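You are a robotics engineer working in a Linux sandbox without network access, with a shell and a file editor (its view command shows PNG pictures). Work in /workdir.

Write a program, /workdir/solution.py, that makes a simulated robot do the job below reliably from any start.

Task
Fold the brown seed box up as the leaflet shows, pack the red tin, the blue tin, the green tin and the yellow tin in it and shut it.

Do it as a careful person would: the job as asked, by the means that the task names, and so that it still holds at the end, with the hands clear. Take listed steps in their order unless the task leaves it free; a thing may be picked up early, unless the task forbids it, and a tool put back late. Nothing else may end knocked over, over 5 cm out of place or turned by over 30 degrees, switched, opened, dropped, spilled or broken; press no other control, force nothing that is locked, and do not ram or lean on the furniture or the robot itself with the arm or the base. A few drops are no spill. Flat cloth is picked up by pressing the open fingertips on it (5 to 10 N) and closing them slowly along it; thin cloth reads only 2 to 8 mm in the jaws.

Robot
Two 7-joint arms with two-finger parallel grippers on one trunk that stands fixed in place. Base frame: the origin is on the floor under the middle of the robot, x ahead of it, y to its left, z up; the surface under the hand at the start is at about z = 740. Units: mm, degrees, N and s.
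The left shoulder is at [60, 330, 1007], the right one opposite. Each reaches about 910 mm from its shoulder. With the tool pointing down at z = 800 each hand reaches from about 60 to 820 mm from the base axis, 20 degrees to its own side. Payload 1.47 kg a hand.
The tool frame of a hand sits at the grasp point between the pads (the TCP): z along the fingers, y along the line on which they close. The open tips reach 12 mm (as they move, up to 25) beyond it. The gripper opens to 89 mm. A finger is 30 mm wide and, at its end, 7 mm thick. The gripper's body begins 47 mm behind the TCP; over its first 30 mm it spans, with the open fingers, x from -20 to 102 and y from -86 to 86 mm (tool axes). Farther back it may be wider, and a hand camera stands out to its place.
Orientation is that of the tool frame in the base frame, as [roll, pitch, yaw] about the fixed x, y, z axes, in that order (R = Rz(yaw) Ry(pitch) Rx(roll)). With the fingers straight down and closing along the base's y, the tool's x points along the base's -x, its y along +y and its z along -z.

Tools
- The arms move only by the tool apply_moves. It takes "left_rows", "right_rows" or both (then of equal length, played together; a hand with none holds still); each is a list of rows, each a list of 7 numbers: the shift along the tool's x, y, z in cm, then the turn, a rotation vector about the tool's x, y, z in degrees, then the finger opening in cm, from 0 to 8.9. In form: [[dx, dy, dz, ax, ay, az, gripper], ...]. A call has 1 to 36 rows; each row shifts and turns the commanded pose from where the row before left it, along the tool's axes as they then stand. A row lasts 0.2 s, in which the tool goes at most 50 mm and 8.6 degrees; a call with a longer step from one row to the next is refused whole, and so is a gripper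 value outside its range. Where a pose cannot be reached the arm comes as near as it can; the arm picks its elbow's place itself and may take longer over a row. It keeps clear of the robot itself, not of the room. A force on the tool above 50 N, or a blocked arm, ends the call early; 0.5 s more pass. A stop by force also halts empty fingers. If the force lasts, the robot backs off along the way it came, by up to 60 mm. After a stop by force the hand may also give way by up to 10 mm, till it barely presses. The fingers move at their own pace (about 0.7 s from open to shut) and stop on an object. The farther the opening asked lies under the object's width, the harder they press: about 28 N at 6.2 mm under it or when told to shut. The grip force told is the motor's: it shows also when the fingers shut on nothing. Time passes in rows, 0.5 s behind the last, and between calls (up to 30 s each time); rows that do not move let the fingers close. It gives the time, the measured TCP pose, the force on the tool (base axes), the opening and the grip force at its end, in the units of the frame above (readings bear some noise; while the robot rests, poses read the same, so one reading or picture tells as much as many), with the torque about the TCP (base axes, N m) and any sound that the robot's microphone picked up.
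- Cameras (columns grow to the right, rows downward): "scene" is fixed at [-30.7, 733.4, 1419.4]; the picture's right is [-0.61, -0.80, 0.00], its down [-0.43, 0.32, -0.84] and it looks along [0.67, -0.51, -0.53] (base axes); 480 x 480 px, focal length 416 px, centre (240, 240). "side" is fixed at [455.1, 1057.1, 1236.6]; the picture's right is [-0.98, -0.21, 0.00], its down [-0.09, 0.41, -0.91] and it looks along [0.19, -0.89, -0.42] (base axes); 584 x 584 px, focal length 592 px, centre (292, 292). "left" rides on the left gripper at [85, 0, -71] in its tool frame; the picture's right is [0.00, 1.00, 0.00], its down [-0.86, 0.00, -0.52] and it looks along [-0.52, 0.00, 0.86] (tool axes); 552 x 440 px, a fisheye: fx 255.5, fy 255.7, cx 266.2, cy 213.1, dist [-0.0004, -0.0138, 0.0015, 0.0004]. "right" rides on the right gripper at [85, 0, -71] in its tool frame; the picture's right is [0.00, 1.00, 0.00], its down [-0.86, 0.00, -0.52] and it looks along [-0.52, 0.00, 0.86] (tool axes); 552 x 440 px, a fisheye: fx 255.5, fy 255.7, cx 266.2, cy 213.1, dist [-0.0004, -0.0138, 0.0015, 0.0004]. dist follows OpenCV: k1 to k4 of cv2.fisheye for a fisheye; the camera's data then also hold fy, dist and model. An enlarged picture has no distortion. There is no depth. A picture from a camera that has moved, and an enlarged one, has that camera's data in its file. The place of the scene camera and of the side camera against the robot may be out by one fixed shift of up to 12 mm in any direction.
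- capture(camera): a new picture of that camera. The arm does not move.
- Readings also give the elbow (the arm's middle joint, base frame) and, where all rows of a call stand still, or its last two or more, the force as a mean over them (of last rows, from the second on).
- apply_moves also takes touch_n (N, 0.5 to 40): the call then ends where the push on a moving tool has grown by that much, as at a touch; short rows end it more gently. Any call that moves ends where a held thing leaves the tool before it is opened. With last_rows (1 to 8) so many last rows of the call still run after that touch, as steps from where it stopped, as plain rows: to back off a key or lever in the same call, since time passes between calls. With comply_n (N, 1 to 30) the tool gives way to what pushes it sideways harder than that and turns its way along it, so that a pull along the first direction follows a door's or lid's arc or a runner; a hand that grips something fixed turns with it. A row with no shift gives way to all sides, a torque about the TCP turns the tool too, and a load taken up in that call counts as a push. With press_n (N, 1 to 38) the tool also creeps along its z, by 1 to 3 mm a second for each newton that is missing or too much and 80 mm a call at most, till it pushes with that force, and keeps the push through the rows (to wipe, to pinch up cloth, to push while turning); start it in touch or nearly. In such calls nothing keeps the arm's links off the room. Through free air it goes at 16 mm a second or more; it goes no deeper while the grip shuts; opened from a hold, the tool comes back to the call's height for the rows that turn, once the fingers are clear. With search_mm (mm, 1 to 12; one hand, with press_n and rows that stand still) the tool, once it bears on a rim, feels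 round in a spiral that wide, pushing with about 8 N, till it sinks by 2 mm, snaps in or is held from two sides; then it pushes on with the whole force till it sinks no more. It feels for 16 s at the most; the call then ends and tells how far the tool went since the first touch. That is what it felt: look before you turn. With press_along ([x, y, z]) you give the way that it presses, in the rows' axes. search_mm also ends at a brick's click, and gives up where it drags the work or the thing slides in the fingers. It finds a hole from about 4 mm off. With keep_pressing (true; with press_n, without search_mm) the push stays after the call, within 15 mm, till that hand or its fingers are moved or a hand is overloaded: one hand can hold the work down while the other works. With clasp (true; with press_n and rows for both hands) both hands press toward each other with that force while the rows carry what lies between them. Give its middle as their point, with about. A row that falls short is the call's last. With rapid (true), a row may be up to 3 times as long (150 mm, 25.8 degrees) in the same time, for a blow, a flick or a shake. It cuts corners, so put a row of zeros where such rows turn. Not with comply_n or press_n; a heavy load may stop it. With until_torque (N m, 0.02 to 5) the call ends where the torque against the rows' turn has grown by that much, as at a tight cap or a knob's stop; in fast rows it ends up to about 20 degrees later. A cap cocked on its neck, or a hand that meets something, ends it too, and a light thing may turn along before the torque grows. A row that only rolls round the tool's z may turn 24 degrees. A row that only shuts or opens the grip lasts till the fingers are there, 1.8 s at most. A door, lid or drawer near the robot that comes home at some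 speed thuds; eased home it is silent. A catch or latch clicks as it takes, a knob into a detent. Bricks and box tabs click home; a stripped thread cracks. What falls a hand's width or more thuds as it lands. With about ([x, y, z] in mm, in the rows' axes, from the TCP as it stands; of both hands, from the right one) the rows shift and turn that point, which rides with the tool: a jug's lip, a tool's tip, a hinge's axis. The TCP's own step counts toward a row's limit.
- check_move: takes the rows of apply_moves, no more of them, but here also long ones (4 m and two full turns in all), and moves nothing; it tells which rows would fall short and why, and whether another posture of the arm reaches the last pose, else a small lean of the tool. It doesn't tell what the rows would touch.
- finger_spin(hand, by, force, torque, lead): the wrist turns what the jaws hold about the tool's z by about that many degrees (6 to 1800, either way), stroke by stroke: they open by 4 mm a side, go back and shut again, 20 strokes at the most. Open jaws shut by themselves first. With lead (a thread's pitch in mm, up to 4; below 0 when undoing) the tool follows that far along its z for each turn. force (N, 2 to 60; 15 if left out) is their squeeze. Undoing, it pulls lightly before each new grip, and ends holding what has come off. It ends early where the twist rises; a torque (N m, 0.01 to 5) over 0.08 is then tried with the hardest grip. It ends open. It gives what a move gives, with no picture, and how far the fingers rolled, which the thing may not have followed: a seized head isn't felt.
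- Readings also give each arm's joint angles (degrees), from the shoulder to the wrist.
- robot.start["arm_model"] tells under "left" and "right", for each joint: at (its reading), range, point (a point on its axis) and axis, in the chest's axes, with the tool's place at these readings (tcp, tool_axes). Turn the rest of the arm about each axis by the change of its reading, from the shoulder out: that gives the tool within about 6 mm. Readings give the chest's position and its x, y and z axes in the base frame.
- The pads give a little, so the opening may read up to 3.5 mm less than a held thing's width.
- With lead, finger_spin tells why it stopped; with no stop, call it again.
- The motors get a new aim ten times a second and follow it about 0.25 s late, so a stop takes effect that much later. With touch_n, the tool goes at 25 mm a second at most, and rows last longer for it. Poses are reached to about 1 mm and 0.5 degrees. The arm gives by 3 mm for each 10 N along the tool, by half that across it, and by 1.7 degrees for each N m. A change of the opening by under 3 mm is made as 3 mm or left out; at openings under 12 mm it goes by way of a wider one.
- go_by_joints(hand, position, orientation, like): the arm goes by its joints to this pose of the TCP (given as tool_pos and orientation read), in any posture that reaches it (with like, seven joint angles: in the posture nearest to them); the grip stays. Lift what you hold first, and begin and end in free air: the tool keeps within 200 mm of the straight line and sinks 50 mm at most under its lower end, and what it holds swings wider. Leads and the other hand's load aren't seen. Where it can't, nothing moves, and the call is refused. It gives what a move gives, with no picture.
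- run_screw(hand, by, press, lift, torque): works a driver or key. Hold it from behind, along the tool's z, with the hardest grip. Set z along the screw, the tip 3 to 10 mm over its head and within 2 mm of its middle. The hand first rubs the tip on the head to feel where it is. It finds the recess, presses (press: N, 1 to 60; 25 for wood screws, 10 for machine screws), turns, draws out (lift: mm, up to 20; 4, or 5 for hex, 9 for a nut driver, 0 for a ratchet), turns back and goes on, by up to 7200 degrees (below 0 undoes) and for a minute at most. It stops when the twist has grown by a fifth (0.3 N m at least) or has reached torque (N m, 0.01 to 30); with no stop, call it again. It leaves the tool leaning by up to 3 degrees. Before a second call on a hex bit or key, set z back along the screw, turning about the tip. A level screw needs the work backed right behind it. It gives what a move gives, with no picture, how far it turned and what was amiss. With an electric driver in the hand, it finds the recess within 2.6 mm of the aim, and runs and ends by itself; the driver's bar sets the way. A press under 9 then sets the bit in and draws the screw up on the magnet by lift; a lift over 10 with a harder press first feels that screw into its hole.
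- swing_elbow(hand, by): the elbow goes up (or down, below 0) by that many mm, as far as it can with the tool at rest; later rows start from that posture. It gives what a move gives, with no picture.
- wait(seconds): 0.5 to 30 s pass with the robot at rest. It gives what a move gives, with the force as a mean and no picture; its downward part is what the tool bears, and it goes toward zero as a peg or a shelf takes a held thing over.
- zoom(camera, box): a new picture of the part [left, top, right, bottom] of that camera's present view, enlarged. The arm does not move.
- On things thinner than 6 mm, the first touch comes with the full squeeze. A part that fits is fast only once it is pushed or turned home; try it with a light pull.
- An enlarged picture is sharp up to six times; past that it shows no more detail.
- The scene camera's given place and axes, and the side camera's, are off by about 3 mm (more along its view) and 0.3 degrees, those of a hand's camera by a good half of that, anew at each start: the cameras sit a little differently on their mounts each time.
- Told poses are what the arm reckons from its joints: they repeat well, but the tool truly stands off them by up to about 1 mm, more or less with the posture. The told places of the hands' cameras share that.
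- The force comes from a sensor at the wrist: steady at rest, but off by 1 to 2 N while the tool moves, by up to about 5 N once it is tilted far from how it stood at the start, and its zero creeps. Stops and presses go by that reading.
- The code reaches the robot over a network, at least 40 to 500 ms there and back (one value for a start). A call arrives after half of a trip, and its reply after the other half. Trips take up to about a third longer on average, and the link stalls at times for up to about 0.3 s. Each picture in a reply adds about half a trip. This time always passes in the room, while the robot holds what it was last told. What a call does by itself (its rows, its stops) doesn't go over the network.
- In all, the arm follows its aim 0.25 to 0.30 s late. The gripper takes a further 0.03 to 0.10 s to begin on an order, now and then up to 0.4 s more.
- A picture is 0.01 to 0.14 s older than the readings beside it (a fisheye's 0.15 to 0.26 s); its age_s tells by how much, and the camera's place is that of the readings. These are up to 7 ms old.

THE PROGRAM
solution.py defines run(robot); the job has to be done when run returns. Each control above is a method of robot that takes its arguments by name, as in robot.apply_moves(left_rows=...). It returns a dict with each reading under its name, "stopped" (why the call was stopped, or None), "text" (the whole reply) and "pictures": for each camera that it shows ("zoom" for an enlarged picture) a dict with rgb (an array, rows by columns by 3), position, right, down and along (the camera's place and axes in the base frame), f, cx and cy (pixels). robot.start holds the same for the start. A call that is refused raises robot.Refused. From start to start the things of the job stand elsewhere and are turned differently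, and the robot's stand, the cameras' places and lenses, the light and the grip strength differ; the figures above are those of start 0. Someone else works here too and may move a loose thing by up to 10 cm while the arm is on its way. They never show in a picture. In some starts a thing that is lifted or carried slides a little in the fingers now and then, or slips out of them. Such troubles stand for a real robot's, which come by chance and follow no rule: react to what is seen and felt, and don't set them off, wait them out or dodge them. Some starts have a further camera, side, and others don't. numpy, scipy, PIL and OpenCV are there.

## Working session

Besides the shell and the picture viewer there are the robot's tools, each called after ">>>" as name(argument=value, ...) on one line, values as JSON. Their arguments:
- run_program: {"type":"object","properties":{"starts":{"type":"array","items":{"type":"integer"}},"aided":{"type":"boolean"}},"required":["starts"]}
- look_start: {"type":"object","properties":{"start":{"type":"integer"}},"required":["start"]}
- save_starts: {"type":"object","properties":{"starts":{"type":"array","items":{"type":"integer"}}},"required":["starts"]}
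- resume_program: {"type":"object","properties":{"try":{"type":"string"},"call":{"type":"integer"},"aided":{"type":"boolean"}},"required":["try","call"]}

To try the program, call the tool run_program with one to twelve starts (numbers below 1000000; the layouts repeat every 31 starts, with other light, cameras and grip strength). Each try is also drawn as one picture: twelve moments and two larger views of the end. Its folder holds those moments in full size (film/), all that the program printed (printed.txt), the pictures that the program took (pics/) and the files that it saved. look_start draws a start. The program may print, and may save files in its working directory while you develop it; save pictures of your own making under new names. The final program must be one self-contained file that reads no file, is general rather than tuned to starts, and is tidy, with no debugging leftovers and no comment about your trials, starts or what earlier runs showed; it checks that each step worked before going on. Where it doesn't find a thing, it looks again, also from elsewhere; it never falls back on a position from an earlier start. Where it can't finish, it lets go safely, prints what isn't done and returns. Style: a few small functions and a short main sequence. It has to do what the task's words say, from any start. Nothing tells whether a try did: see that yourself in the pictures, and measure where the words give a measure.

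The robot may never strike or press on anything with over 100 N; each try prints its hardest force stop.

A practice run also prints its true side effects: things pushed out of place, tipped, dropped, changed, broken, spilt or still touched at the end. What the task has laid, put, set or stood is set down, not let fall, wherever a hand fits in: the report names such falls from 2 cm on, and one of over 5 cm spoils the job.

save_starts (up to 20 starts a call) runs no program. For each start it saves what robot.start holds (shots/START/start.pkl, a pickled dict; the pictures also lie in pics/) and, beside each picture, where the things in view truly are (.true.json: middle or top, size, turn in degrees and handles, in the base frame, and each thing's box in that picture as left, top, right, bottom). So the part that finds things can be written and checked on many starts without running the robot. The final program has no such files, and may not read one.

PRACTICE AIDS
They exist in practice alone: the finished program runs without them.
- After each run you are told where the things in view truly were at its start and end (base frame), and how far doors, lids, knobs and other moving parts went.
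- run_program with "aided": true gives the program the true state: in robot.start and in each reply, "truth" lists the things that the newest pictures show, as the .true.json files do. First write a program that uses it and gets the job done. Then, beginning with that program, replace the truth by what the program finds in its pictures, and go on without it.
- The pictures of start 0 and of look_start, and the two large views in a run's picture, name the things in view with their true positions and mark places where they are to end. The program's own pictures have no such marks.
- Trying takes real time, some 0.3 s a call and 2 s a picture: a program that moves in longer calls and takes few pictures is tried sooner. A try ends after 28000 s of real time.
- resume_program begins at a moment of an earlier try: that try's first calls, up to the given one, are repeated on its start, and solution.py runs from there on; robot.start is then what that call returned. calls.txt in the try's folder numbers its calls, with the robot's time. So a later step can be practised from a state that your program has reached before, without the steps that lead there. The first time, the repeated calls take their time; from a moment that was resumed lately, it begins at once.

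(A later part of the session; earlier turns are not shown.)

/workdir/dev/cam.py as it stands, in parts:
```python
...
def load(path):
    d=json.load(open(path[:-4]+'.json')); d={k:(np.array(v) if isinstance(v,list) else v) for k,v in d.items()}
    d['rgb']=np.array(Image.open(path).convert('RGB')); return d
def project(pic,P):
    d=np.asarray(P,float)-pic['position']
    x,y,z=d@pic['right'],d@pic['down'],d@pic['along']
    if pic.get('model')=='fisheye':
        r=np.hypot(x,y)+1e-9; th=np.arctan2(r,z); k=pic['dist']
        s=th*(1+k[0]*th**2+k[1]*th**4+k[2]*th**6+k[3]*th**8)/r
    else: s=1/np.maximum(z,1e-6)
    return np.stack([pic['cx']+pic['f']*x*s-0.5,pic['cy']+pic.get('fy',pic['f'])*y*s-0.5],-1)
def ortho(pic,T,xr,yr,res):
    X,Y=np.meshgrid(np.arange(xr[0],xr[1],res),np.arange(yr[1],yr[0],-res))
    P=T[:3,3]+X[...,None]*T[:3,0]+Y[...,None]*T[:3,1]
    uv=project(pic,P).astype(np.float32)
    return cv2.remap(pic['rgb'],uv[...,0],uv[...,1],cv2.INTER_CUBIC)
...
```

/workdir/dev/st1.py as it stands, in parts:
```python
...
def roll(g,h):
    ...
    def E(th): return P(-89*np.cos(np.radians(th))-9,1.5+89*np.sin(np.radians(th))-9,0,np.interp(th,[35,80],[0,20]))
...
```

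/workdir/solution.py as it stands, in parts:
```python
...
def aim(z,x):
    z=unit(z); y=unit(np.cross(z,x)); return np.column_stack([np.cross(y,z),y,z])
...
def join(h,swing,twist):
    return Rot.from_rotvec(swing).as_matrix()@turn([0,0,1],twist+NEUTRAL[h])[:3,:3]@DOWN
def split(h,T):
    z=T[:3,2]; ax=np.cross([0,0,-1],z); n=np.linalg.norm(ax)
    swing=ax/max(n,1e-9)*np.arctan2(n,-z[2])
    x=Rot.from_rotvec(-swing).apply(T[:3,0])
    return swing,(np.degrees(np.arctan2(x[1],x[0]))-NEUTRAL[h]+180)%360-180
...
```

View /workdir/view/a.png

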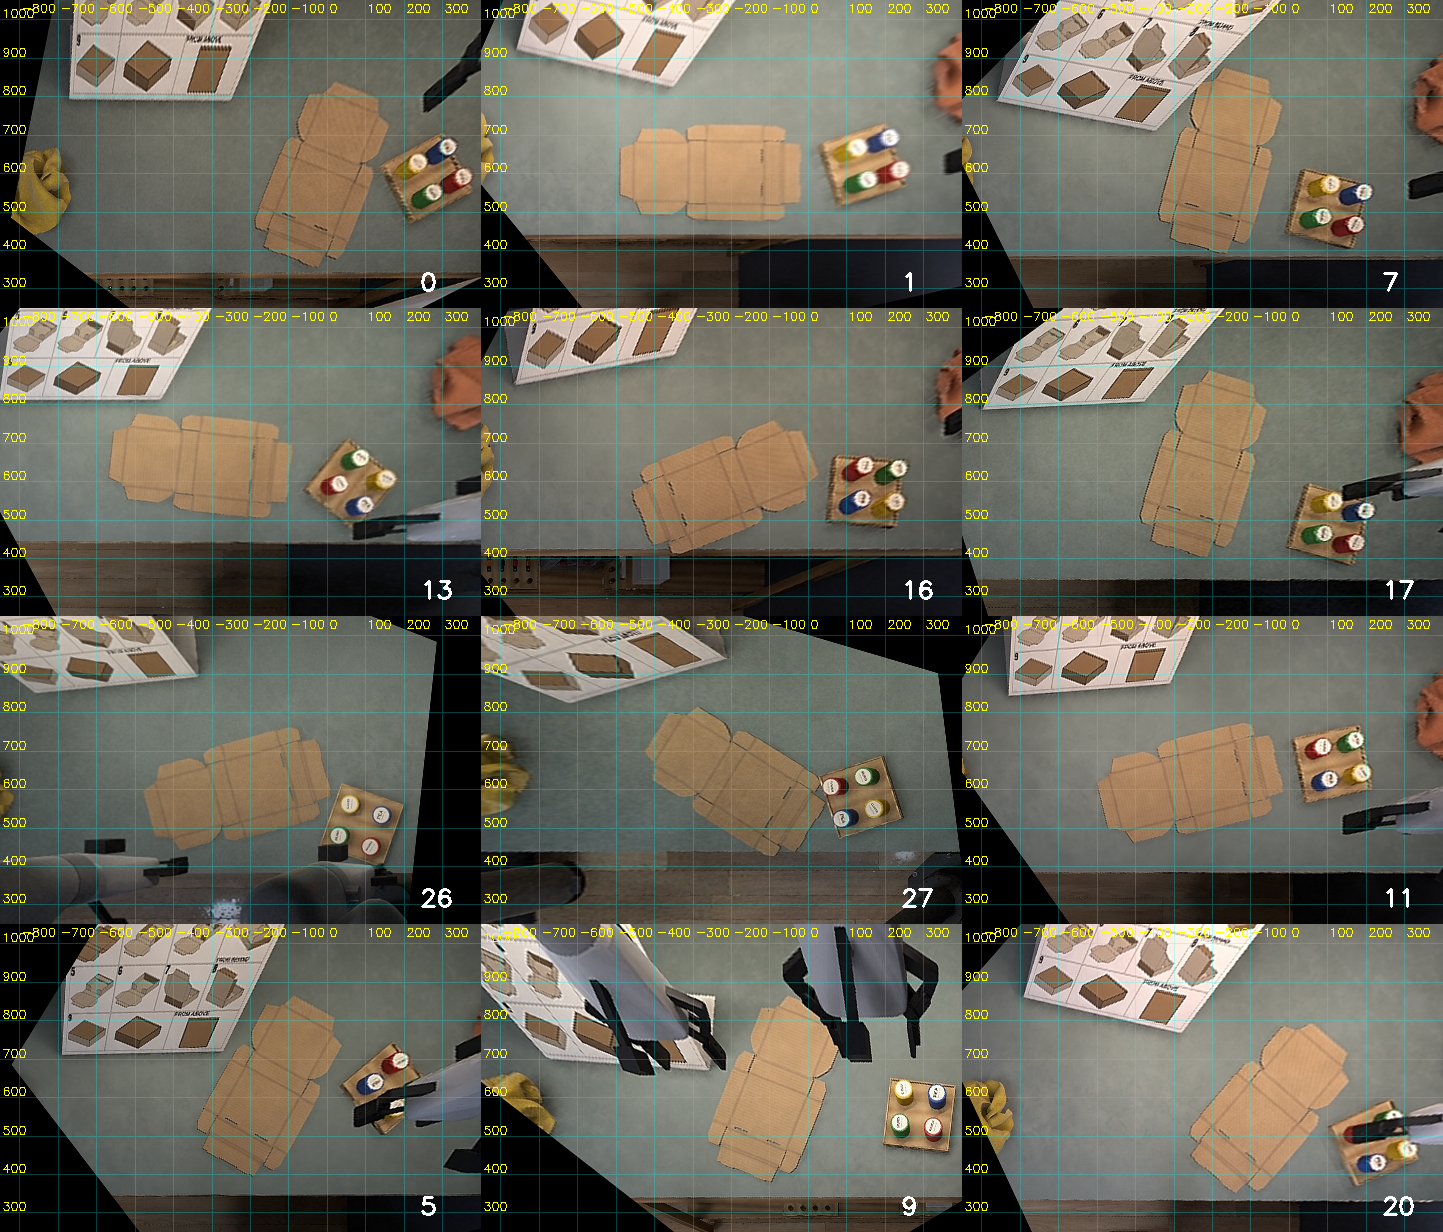

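```bash
cd /workdir; mkdir -p src
cat > src/1_base.py <<'E'
"""Folds the seed box up from its flat blank, packs the four tins in it and shuts it.

Card can't be picked off a bare table, so each panel is brought over the table's front edge and
lifted from below while the other hand holds the box down. Card springs back, so every crease is
folded well past the angle at which it is to rest. Units are mm, degrees and N.
"""
from contextlib import contextmanager

import cv2
import numpy as np
from scipy import ndimage
from scipy.optimize import least_squares
from scipy.spatial.transform import Rotation

TABLE = 740.0
HANDS = ('left', 'right')
OUTWARD = {'left': 1, 'right': -1}
WRIST_MIDDLE = {'left': -30, 'right': 40}
POSTURE = {'left': [0, 0, 0, 130, 0, 55, 95], 'right': [20, 15, 15, 125, 0, 50, 120]}
X, Y, Z = np.eye(3)


class Trouble(Exception):
    """A step that could not be brought about."""


# ---------------------------------------------------------------- geometry

def unit(v):
    v = np.asarray(v, float)
    return v / np.maximum(np.linalg.norm(v, axis=-1, keepdims=True), 1e-9)


def sin(degrees):
    return np.sin(np.radians(degrees))


def cos(degrees):
    return np.cos(np.radians(degrees))


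def frame(position=(0, 0, 0), axes=np.eye(3)):
    T = np.eye(4)
    T[:3, :3], T[:3, 3] = axes, position
    return T


def turn(axis, degrees, about=(0, 0, 0)):
    R = cv2.Rodrigues(unit(axis) * np.radians(degrees))[0]
    return frame(about - R @ about, R)


def moved(T, points):
    return np.asarray(points, float) @ T[:3, :3].T + T[:3, 3]


def raised(T, height):
    return frame(Z * height) @ T


def wrap(degrees):
    return (degrees + 180) % 360 - 180


def step_between(A, B):
    """The shift and the rotation vector that lead from pose A to pose B, in A's axes."""
    D = np.linalg.inv(A) @ B
    return D[:3, 3], Rotation.from_matrix(D[:3, :3]).as_rotvec(degrees=True)


def pointing(along, camera):
    """Tool axes with the fingers along one direction and the hand's camera toward another."""
    z, y = unit(along), unit(np.cross(along, camera))
    return np.column_stack([np.cross(y, z), y, z])


def tilted(to_x, to_y, camera):
    """Tool axes of a hand that leans from the upright toward x and toward y."""
    return pointing([-sin(to_x) / cos(to_x), -sin(to_y) / cos(to_y), -1], camera)


def leaning(toward, degrees):
    """Tool axes of a hand that leans toward the side on which its camera is."""
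    return pointing(-unit(toward) * sin(degrees) - Z * cos(degrees), toward)


def tip_at(point, axes, across=0, pad=0, opening=0):
    """The tool pose that puts a fingertip on a point.

    across is the place along the tip's 30 mm width; pad (1 or -1) picks one of the open fingers."""
    length = np.interp(opening, [0, 20, 30, 45, 60, 75, 89], [24.2, 25.1, 24.9, 23.3, 21, 17, 12.1])
    return frame(point - axes @ [across, pad * opening / 2, length], axes)


def swing_and_twist(hand, T):
    """A tool's lean from straight down, and its turn from the middle of the wrist's range."""
    swing = unit(np.cross(-Z, T[:3, 2])) * np.degrees(np.arccos(np.clip(-T[2, 2], -1, 1)))
    x = Rotation.from_rotvec(-swing, degrees=True).apply(T[:3, 0])
    return np.append(swing, wrap(np.degrees(np.arctan2(x[1], x[0])) - WRIST_MIDDLE[hand]))


def wrist_path(hand, A, B):
    """Poses from A to B that turn the hand the way round that its wrist allows."""
    ends = [np.append(T[:3, 3], swing_and_twist(hand, T)) for T in (A, B)]
    return [frame(v[:3]) @ turn(v[3:6], np.linalg.norm(v[3:6])) @ turn(Z, v[6] + WRIST_MIDDLE[hand]) @ turn(X, 180)
            for v in np.linspace(*ends, 4)[1:]]


# ---------------------------------------------------------------- arms

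class Arms:
    """Moves the hands through poses given in the base frame."""

    def __init__(self, robot):
        self.robot, self.now = robot, robot.start
        self.aim = {hand: self.pose(hand) for hand in HANDS}
        self.jaw = {hand: min(self.width(hand), 89) for hand in HANDS}
        self.clicks = 0

    def pose(self, hand):
        axes = Rotation.from_euler('xyz', self.now[hand + '_orientation'], degrees=True).as_matrix()
        return frame(self.now[hand + '_tool_pos'], axes)

    def force(self, hand):
        return np.array(self.now[hand + '_wrist_force'])

    def width(self, hand):
        return self.now[hand + '_width']

    def wait(self, seconds):
        self.now = self.robot.wait(seconds=seconds)

    def rows_to(self, goals, step):
        """Rows for both hands, of equal number, that lead to one waypoint each."""
        ends = dict(self.aim)
        for hand, goal in goals.items():
            ends[hand], self.jaw[hand] = goal if isinstance(goal, tuple) else (goal, self.jaw[hand])
        steps = {hand: step_between(self.aim[hand], ends[hand]) for hand in HANDS}
        n = 1 + int(max(max(np.linalg.norm(s) / step, np.linalg.norm(r) / 8.4) for s, r in steps.values()))
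        self.aim = ends
        return {hand: [[*Rotation.from_rotvec(-r * i / n, degrees=True).apply(s / n / 10).tolist(),
                        *(r / n).tolist(), float(self.jaw[hand]) / 10] for i in range(n)]
                for hand, (s, r) in steps.items()}

    def move(self, paths, step=20):
        """Runs hands through lists of waypoints, each a pose or (pose, opening), by step mm a row.

        A hand without a path keeps its aim, and so its push."""
        legs = [self.rows_to(dict(zip(paths, goals)), step) for goals in zip(*paths.values())]
        rows = {hand: [row for leg in legs for row in leg[hand]] for hand in HANDS}
        for first in range(0, len(rows['left']), 36):
            self.now = self.robot.apply_moves(**{hand + '_rows': rows[hand][first:first + 36] for hand in HANDS})
            self.clicks += sum(line.count('click') for line in self.now['text'].split('\n') if line.startswith('heard'))
            if self.now['stopped']:
                self.aim = {hand: self.pose(hand) for hand in HANDS}
                raise Trouble(self.now['stopped'])

    def travel(self, goals):
        """Takes hands to waypoints through free air, and sees that they arrive."""
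        for _ in range(3):
            paths = {}
            for hand, goal in goals.items():
                T, opening = goal if isinstance(goal, tuple) else (goal, 0)
                paths[hand] = [(P, opening) for P in wrist_path(hand, self.aim[hand], T)]
            self.move(paths, step=45)
            misses = {hand: max(map(np.linalg.norm, step_between(self.aim[hand], self.pose(hand)))) for hand in goals}
            self.aim.update({hand: self.pose(hand) for hand in goals if misses[hand] > 2})
            if max(misses.values()) <= 2:
                return
        if max(misses.values()) > 25:
            raise Trouble('a hand cannot get to where it is needed')

    def shift(self, hand, by, step=20):
        self.move({hand: [frame(by) @ self.aim[hand]] * 2}, step)

    def grip(self, hand, opening):
        self.move({hand: [(self.aim[hand], opening)] * 4})
        return self.width(hand)

    def press(self, hand, force, unloaded):
        """Makes a hand that is in touch push straight down with this force."""
        for wanted in (0.6 * force, force, force):
            excess = self.force(hand) - unloaded - Z * wanted
            self.shift(hand, np.clip(excess * [0.3, 0.3, 0.5], -6, 6), step=3)
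        if (self.force(hand) - unloaded)[2] < force / 2:
            raise Trouble('the hand finds nothing to press on')

    def rearrange(self, hand, T):
        """Goes to a pose by the joints, into a posture far from the joints' limits."""
        angles = Rotation.from_matrix(T[:3, :3]).as_euler('xyz', degrees=True)
        self.now = self.robot.go_by_joints(hand=hand, position=T[:3, 3].tolist(), orientation=angles.tolist(),
                                           like=POSTURE[hand])
        self.aim = {each: self.pose(each) for each in HANDS}
E
python3 - <<'E'
import sys; sys.path.insert(0,'dev')
import pickle, numpy as np
from cam import *
# colour statistics: table / card / floor / board per camera
for s in range(0,31,3):
    st=pickle.load(open(f'shots/{s}/start.pkl','rb'))
    t=[x for x in json.load(open(f'shots/{s}/pics/000_left.true.json'))['things'] if x['name']=='brown seed box'][0]
    o=[]
    for c in ('left','right','scene'):
        p=st['pictures'][c]
        def col(P):
            uv=project(p,P).round().astype(int); ok=(uv[:,0]>=0)&(uv[:,1]>=0)&(uv[:,0]<p['rgb'].shape[1])&(uv[:,1]<p['rgb'].shape[0]); return np.median(p['rgb'][uv[ok,1],uv[ok,0]],0).astype(int)
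        g=lambda xs,ys:np.array([(x,y,740) for x in xs for y in ys],float)
        o.append(f"{c[0]} T{col(g(range(450,900,10),range(-400,700,10)))} C{col(g(np.arange(-40,40,5)+t['centre'][0],np.arange(-40,40,5)+t['centre'][1]))} F{col(g(range(260,320,5),range(0,400,10)))}")
    print(s,' '.join(o))
E
```

```text
0 l T[92 96 83] C[136 109  78] F[81 71 62] r T[ 99 100  87] C[144 112  80] F[103  86  72] s T[106 103  88] C[152 115  81] F[50 37 25]
3 l T[102 103  88] C[138 108  77] F[60 50 39] r T[103 104  92] C[139 109  80] F[75 65 57] s T[102 106  94] C[133 106  77] F[21 16 10]
6 l T[127 123 106] C[172 132  96] F[112  93  83] r T[130 129 114] C[169 135 100] F[136 114 100] s T[118 115 102] C[154 119  87] F[36 27 21]
9 l T[155 157 136] C[215 176 129] F[100  88  79] r T[162 156 133] C[224 174 125] F[123 100  83] s T[135 136 117] C[191 153 111] F[70 55 43]
12 l T[118 111  94] C[168 125  88] F[63 49 40] r T[146 137 113] C[198 148 102] F[93 77 65] s T[115 109  92] C[160 120  84] F[17 12  9]
15 l T[129 127 110] C[174 135 100] F[85 72 63] r T[113 109  91] C[150 114  82] F[0 0 0] s T[110 112 101] C[152 118  88] F[50 42 37]
18 l T[140 136 112] C[187 145 104] F[68 55 45] r T[157 152 129] C[211 161 115] F[92 80 72] s T[142 144 125] C[189 154 111] F[ 9 10 10]
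21 l T[107 104  89] C[157 120  85] F[59 49 41] r T[119 114  93] C[167 126  86] F[80 68 59] s T[124 122 103] C[173 135  93] F[23 17 10]
24 l T[107 107  93] C[159 123  89] F[28 24 24] r T[105 101  87] C[143 109  79] F[61 51 46] s T[114 112  98] C[157 119  87] F[25 17 11]
27 l T[102 104  89] C[148 117  83] F[76 67 55] r T[135 142 127] C[179 149 111] F[99 91 84] s T[105 107  91] C[137 111  79] F[92 79 67]
30 l T[113 107  87] C[157 117  81] F[85 68 54] r T[112 104  85] C[150 111  76] F[97 78 67] s T[114 107  87] C[155 114  77] F[53 39 26]
```

```bash
cd /workdir; python3 - <<'E'
import sys; sys.path.insert(0,'dev')
import pickle, numpy as np
from cam import *; from lib0 import frame
ims=[]
for s in (0,7,13,18,24,30):
    st=pickle.load(open(f'shots/{s}/start.pkl','rb'))
    tins=[x['centre'] for x in json.load(open(f'shots/{s}/pics/000_right.true.json'))['things'] if x['name']=='tin']
    c=np.mean(tins,0); im=ortho(st['pictures']['right'],frame([c[0],c[1],771]),(-110,110),(-110,110),.5)
    ims.append(im)
    for t in tins:
        o=ortho(st['pictures']['right'],frame([t[0],t[1],771]),(-30,30),(-30,30),.5).astype(float); r=np.hypot(*np.mgrid[-30:30:.5,-30:30:.5])
        if s in (0,18): print(s,[np.median(o[abs(r-k)<.6],0).astype(int).tolist() for k in (12,16,18,20,22,25)])
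Image.fromarray(np.vstack([np.hstack(ims[:3]),np.hstack(ims[3:])])).save('view/a.png')
E
```

```text
0 [[198, 181, 158], [199, 173, 153], [186, 151, 132], [164, 120, 102], [146, 98, 77], [134, 76, 62]]
0 [[204, 187, 167], [193, 179, 165], [172, 161, 154], [141, 128, 123], [117, 105, 98], [104, 88, 82]]
0 [[197, 178, 157], [191, 179, 154], [171, 164, 137], [139, 137, 105], [114, 115, 80], [115, 95, 61]]
0 [[207, 189, 165], [208, 186, 155], [203, 176, 134], [187, 157, 107], [169, 136, 83], [146, 114, 60]]
18 [[255, 253, 236], [255, 254, 239], [255, 243, 229], [232, 150, 133], [219, 143, 106], [211, 157, 108]]
18 [[254, 249, 224], [255, 253, 237], [243, 240, 231], [158, 149, 170], [149, 137, 139], [186, 144, 119]]
18 [[254, 254, 242], [255, 255, 242], [242, 251, 220], [184, 199, 153], [154, 163, 122], [159, 153, 103]]
18 [[255, 254, 237], [255, 255, 229], [255, 252, 200], [253, 224, 147], [231, 189, 106], [190, 153, 91]]
```

View /workdir/view/a.png

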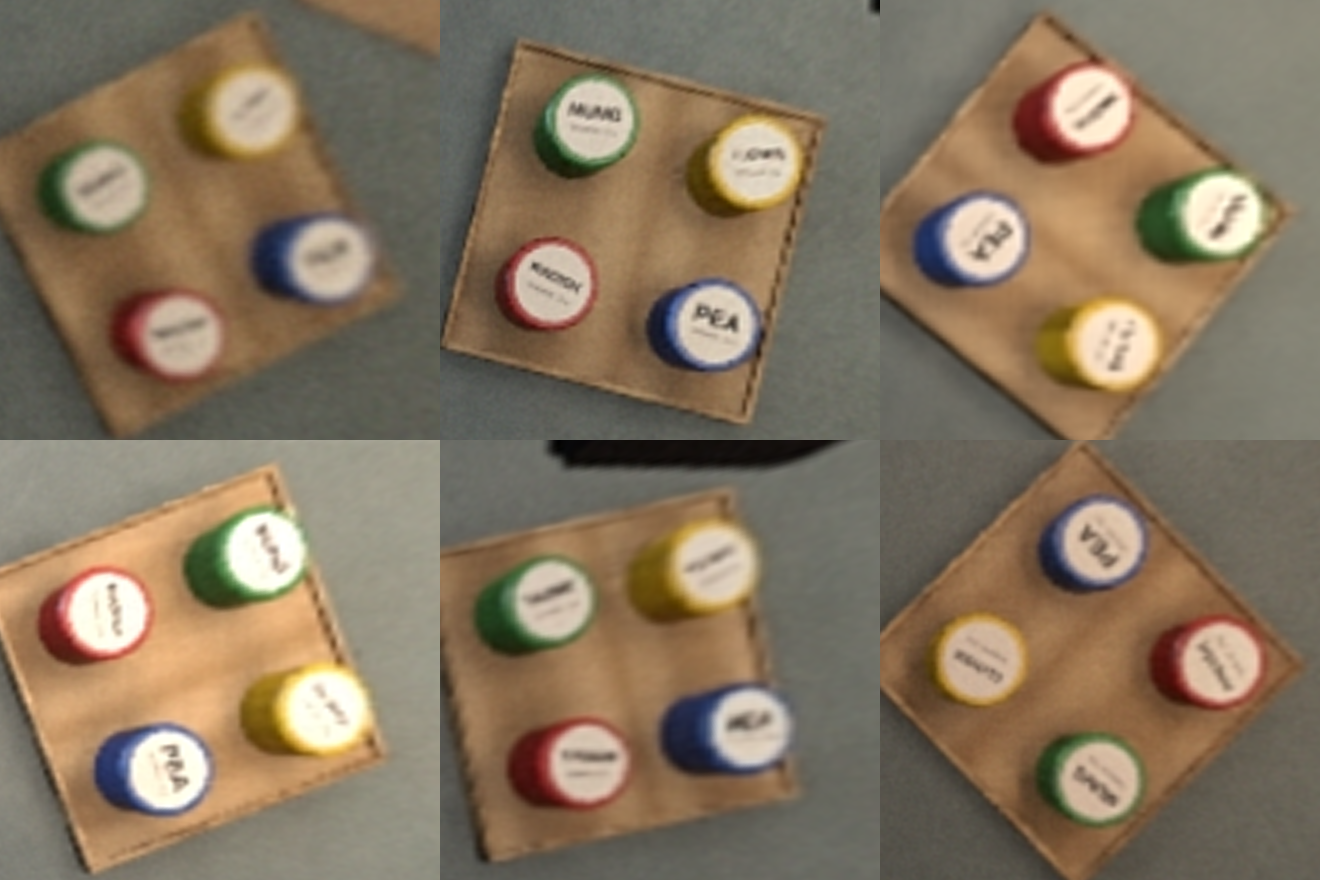

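```bash
cd /workdir; ls src; cat > src/2_see.py <<'E'


# ---------------------------------------------------------------- the box

def whole(right_half):
    return right_half + [(-x, y) for x, y in reversed(right_half)]


# Box axes: from the middle of the base, x to the right and y toward the lid. Each panel has its
# parent and its flat outline, anticlockwise from one end of its crease to the other.
PANELS = {
    'base': (None, whole([(81.5, -76.5), (81.5, 76.5)])),
    'front wall': ('base', whole([(-81.5, -76.5), (-81.5, -119.5)])),
    'wall top': ('front wall', whole([(-77, -119.5), (-77, -126.5)])),
    'inner wall': ('wall top', whole([(-77, -126.5), (-74.7, -165.7), (-62, -165.7), (-60, -168.7),
                                      (-28, -168.7), (-26, -165.7)])),
    'back wall': ('base', whole([(80.3, 76.5), (80.3, 119.6)])),
    'lid': ('back wall', whole([(76.3, 119.6), (76.3, 262.6)])),
    'lid flap': ('lid', whole([(71, 262.6), (60, 297.3)])),
}
FLANKS = {
    'side': ('base', [(81.5, -73.2), (122.2, -73.2), (122.2, 73.2), (81.5, 73.2)]),
    'front ear': ('side', [(83.3, -73.2), (83.3, -127.5), (110.7, -127.5), (120.5, -108), (120.5, -73.2)]),
    'back ear': ('side', [(121, 73.2), (121, 103), (111, 122), (83.3, 122), (83.3, 73.2)]),
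    'lid wing': ('lid', [(77, 125.5), (89, 131), (103, 151), (110.3, 166), (110.3, 243), (77, 256)]),
}


def flank(sign, part):
    return ('right ' if sign > 0 else 'left ') + part if part in FLANKS else part


PANELS.update({flank(sign, part): (flank(sign, parent), [(sign * x, y) for x, y in outline[::sign]])
               for part, (parent, outline) in FLANKS.items() for sign in (1, -1)})
HALF_CARD = 1.5
BALANCE = np.array([0, 60, 0])


def placed(pose):
    """The frame of a box that lies on the table at (x, y, yaw)."""
    return frame([pose[0], pose[1], TABLE]) @ turn(Z, pose[2])


def corners(panel):
    return np.array([(x, y, HALF_CARD) for x, y in PANELS[panel][1]])


def panel_frames(pose, angles):
    frames = {'base': placed(pose)}
    for panel, (parent, _) in PANELS.items():
        if parent:
            first, last = corners(panel)[[0, -1]]
            frames[panel] = frames[parent] @ turn(first - last, angles[panel], first)
    return frames


def outlines(pose, angles):
    return [moved(T, corners(panel)) for panel, T in panel_frames(pose, angles).items()]


def border(panel, spacing=5):
    """Points along a flat panel's border, and the outward normal at each."""
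    points, normals = [], []
    for a, b in zip(corners(panel), np.roll(corners(panel), -1, axis=0)):
        n = int(np.linalg.norm(b - a) / spacing)
        points += [a + (b - a) * (i + 1) / (n + 1) for i in range(n)]
        normals += [unit(np.cross(b - a, Z))] * n
    return np.array(points), np.array(normals)


BORDERS = {panel: border(panel) for panel in PANELS}


class Box:
    """Where the box was last seen, and how far each crease is folded."""

    def __init__(self):
        self.pose, self.angles = None, dict.fromkeys(PANELS, 0.0)

    def point(self, point):
        return moved(placed(self.pose), point)

    def tip(self, point, axes, across=0, pad=0, opening=0):
        """The waypoint for a fingertip on a point, all given in the box's axes."""
        return placed(self.pose) @ tip_at(point, axes, across, pad, opening), opening

    def side_of(self, hand):
        return int(np.sign(OUTWARD[hand] * sin(self.pose[2])))


# ---------------------------------------------------------------- seeing

CELL = 4.0
GROUND = np.stack(np.meshgrid(np.arange(200, 1000, CELL), np.arange(-500, 760, CELL), TABLE, indexing='ij'), -1)[:, :, 0]


def project(picture, points):
    """Columns and rows at which points appear in a picture."""
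    x, y, z = ((points - picture['position']) @ picture[axis] for axis in ('right', 'down', 'along'))
    if picture.get('model') == 'fisheye':
        r = np.hypot(x, y) + 1e-9
        angle = np.arctan2(r, z)
        scale = angle * np.polyval([*picture['dist'][::-1], 1], angle ** 2) / r
    else:
        scale = 1 / np.maximum(z, 1)
    return np.stack([picture['cx'] + picture['f'] * x * scale,
                     picture['cy'] + picture.get('fy', picture['f']) * y * scale], -1) - 0.5


def sample(image, pixels):
    """An image's values at a grid of pixel places; NaN outside of it."""
    pixels = pixels.astype(np.float32)
    return cv2.remap(image, pixels[..., 0], pixels[..., 1], cv2.INTER_LINEAR, borderValue=(np.nan,) * 3)


def shades(rgb):
    """Brightness, warmth and greenness on a log scale, so that light and colour cast are mere offsets."""
    red, green, blue = np.moveaxis(np.log(cv2.GaussianBlur(rgb.astype(np.float32), (0, 0), 0.7) + 6), -1, 0)
    return np.stack([green, red - blue, 2 * green - red - blue], -1)


class Eyes:
    """Takes pictures, with their colours told against the table top's."""

    def __init__(self, robot):
        self.robot, self.table = robot, {}
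        for camera, picture in robot.start['pictures'].items():
            seen = sample(shades(picture['rgb']), project(picture, GROUND[60:180, 25:300])).reshape(-1, 3)
            seen = seen[seen[:, 0] > np.nanmedian(seen[:, 0]) - 0.5]
            counts, bins = np.histogram(seen[:, 1], np.arange(-0.6, 1, 0.02))
            warmth = bins[np.argmax(ndimage.gaussian_filter1d(counts * 1.0, 2))]
            self.table[camera] = np.median(seen[abs(seen[:, 1] - warmth) < 0.1], axis=0)

    def view(self, camera, picture=None):
        picture = picture or self.robot.capture(camera=camera)['pictures'][camera]
        return {**picture, 'camera': camera, 'shades': shades(picture['rgb']) - self.table[camera]}


def is_table(seen):
    return (abs(seen[..., 0] + 0.15) < 0.6) & (abs(seen[..., 1]) < 0.17) & (abs(seen[..., 2]) < 0.09)


def bare_table(views):
    """The cells of GROUND in which some view shows the table top."""
    return np.any([is_table(cv2.blur(sample(view['shades'], project(view, GROUND)), (3, 1))) for view in views], axis=0)


def table_edge(views):
    """The x of the table's front edge."""
    share = np.max([bare_table([view])[:, 60:260].mean(axis=1) for view in views], axis=0)
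    rise = np.convolve(share, [1] * 5 + [-1] * 5, 'same')
    return GROUND[np.argmax(rise[:100]), 0, 0] - CELL / 2


def free_room(views, box, edge):
    """For each cell of GROUND, the distance to the nearest thing on the table other than the box."""
    free = (bare_table(views) | (GROUND[..., 0] < edge + 10)).astype(np.uint8)
    for outline in outlines(box.pose, box.angles):
        cells = np.round((outline - GROUND[0, 0])[:, 1::-1] / CELL).astype(np.int32)
        cv2.fillPoly(free, [cells], 1)
        cv2.polylines(free, [cells], True, 1, 4)
    return CELL * ndimage.distance_transform_edt(~ndimage.binary_opening(free == 0, iterations=3))


def ring(inner, outer):
    r = np.hypot(*np.mgrid[-outer:outer + 1, -outer:outer + 1])
    inside = (r >= inner) & (r <= outer)
    return inside / inside.sum()


def paints(seen):
    """For each tin's colour, where a view shows that paint."""
    bright, warm, green = np.moveaxis(seen, -1, 0)
    over_red, over_blue, lit = (green - warm) / 2, (green + warm) / 2, bright > -1.8
    return {'red': lit & (over_red < -0.55) & (over_blue < 0.25), 'blue': lit & (warm < -0.6) & (over_blue < -0.35),
            'green': lit & (over_red > 0.25) & (over_blue > 0.05), 'yellow': lit & (over_blue > 0.65) & (green > 0.3)}


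def find_tins(view, middle, reach, top):
    """The middles of the tins' white labels within reach of a place, by the tins' colours."""
    span = np.arange(-reach, reach + 1.0)
    grid = np.stack(np.meshgrid(middle[0] + span, middle[1] + span, top, indexing='ij'), -1)[:, :, 0]
    seen = np.nan_to_num(sample(view['shades'], project(view, grid)), nan=-3)
    palest = np.exp(seen[..., 0] - np.maximum(0, (seen[..., 2] + abs(seen[..., 1])) / 2))
    label, rim = (cv2.filter2D(palest, -1, ring(*radii)) for radii in ((12, 19), (20, 25)))
    contrast = (label - rim) / (label + 0.3)
    peaks = (contrast == ndimage.maximum_filter(contrast, 35)) & (contrast > 0.22) & (label > 0.9)
    shares = {colour: cv2.filter2D(mask.astype(np.float32), -1, ring(19, 27)) * peaks
              for colour, mask in paints(seen).items()}
    most = np.max(list(shares.values()), axis=0)
    best = {colour: np.unravel_index(np.argmax(share * contrast * (share == most)), most.shape)
            for colour, share in shares.items()}
    return {colour: grid[cell] for colour, cell in best.items() if shares[colour][cell] > 0.08}
E
cat > dev/t1.py <<'E'
exec(open('src/1_base.py').read()+open('src/2_see.py').read())
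import pickle,json,types
from PIL import Image
ims=[]
for s in range(31):
    st=pickle.load(open(f'shots/{s}/start.pkl','rb')); E=Eyes(types.SimpleNamespace(start=st))
    th=json.load(open(f'shots/{s}/pics/000_right.true.json'))['things']
    t=[x for x in json.load(open(f'shots/{s}/pics/000_left.true.json'))['things'] if x['name']=='brown seed box'][0]
    V=[E.view(c,st['pictures'][c]) for c in ('left','right','scene')]
    b=Box(); b.pose=np.array([*t['centre'][:2],t['yaw']])
    e=table_edge(V[:2]); room=free_room(V,b,e)
    tins=np.array([x['centre'] for x in th if x['name']=='tin'])
    f=find_tins(V[1],(600,0),400,771)
    print(s,e,[table_edge([v]) for v in V],{c[0]:round(float(np.hypot(*(tins-p)[:,:2].T).min()),1) for c,p in f.items()})
    im=np.dstack([np.clip(room*3,0,255)]*3).astype(np.uint8); im[room==0]=(255,0,0); im[GROUND[...,0]<e]//=2
    for o in outlines(b.pose,b.angles): cv2.polylines(im,[np.round((o-GROUND[0,0])[:,1::-1]/CELL).astype(np.int32)],True,(0,0,255))
    ims.append(im[::-1,::-1])
ims+=[ims[0]*0]*4
Image.fromarray(np.vstack([np.hstack(ims[i*5:i*5+5]) for i in range(7)])).resize((1200,1066)).save('view/a.png')
E
python3 dev/t1.py | sed 's/np.float64//g'
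```

```text
1_base.py
0 338.0 [(338.0), (338.0), (342.0)] {'r': 2.8, 'g': 2.2, 'y': 2.8}
1 438.0 [(438.0), (442.0), (442.0)] {'r': 1.0, 'b': 1.0, 'g': 1.0, 'y': 3.0}
2 338.0 [(342.0), (338.0), (326.0)] {'r': 4.1, 'b': 4.0, 'g': 4.0, 'y': 4.0}
3 338.0 [(342.0), (338.0), (342.0)] {'r': 1.4, 'b': 1.4, 'g': 1.4, 'y': 2.2}
4 386.0 [(386.0), (390.0), (402.0)] {'r': 3.2, 'g': 2.0, 'y': 1.0}
5 338.0 [(338.0), (338.0), (346.0)] {'r': 2.2, 'b': 2.2, 'g': 1.0, 'y': 2.0}
6 338.0 [(338.0), (338.0), (338.0)] {'r': 1.0, 'b': 1.0, 'g': 1.4, 'y': 1.0}
7 386.0 [(386.0), (386.0), (382.0)] {'r': 4.5, 'b': 3.2, 'g': 4.1, 'y': 3.6}
8 386.0 [(390.0), (386.0), (382.0)] {'r': 2.0, 'b': 2.0, 'g': 1.4, 'y': 1.4}
9 334.0 [(338.0), (334.0), (338.0)] {'r': 5.0, 'g': 4.5, 'y': 3.6}
10 334.0 [(334.0), (342.0), (326.0)] {'r': 2.2, 'g': 1.4, 'y': 1.4}
11 390.0 [(390.0), (386.0), (382.0)] {'b': 4.5, 'g': 4.5, 'y': 4.5}
12 338.0 [(338.0), (338.0), (342.0)] {'r': 3.6, 'g': 4.5, 'y': 3.2}
13 438.0 [(438.0), (438.0), (442.0)] {'r': 3.2, 'b': 3.2, 'g': 3.2, 'y': 3.0}
14 338.0 [(342.0), (338.0), (334.0)] {'r': 1.4, 'y': 1.0}
15 342.0 [(342.0), (438.0), (322.0)] {'r': 2.0, 'y': 1.4}
16 438.0 [(438.0), (438.0), (422.0)] {'r': 2.2, 'b': 2.0, 'g': 2.0, 'y': 2.0}
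17 342.0 [(342.0), (342.0), (346.0)] {'r': 3.0, 'g': 4.0, 'y': 4.1}
18 334.0 [(338.0), (334.0), (342.0)] {'r': 3.2, 'b': 3.2, 'g': 3.0, 'y': 2.0}
19 390.0 [(390.0), (390.0), (374.0)] {'r': 0.0, 'b': 1.0, 'g': 1.4, 'y': 0.0}
20 342.0 [(342.0), (342.0), (330.0)] {'r': 2.2, 'b': 1.4, 'g': 2.2, 'y': 2.0}
21 338.0 [(342.0), (334.0), (334.0)] {'r': 4.1, 'b': 4.1, 'g': 4.1, 'y': 4.1}
22 382.0 [(390.0), (382.0), (390.0)] {'r': 3.2, 'y': 4.5}
23 386.0 [(386.0), (386.0), (394.0)] {'r': 2.8, 'b': 3.6, 'g': 2.2, 'y': 2.2}
24 386.0 [(386.0), (386.0), (382.0)] {'r': 5.1, 'b': 6.3, 'g': 5.4, 'y': 6.7}
25 334.0 [(334.0), (338.0), (326.0)] {'r': 0.0, 'g': 1.0, 'y': 1.0}
26 386.0 [(390.0), (386.0), (382.0)] {'r': 2.2, 'g': 2.0, 'y': 3.0}
27 434.0 [(434.0), (438.0), (438.0)] {'r': 1.4, 'b': 1.0, 'g': 2.0, 'y': 1.0}
28 386.0 [(386.0), (386.0), (402.0)] {'r': 2.0, 'b': 3.0, 'g': 3.0, 'y': 3.2}
29 386.0 [(390.0), (386.0), (386.0)] {'r': 3.2, 'b': 3.2, 'g': 3.2, 'y': 4.1}
30 338.0 [(338.0), (338.0), (338.0)] {'r': 1.0, 'g': 1.4, 'y': 1.0}
```

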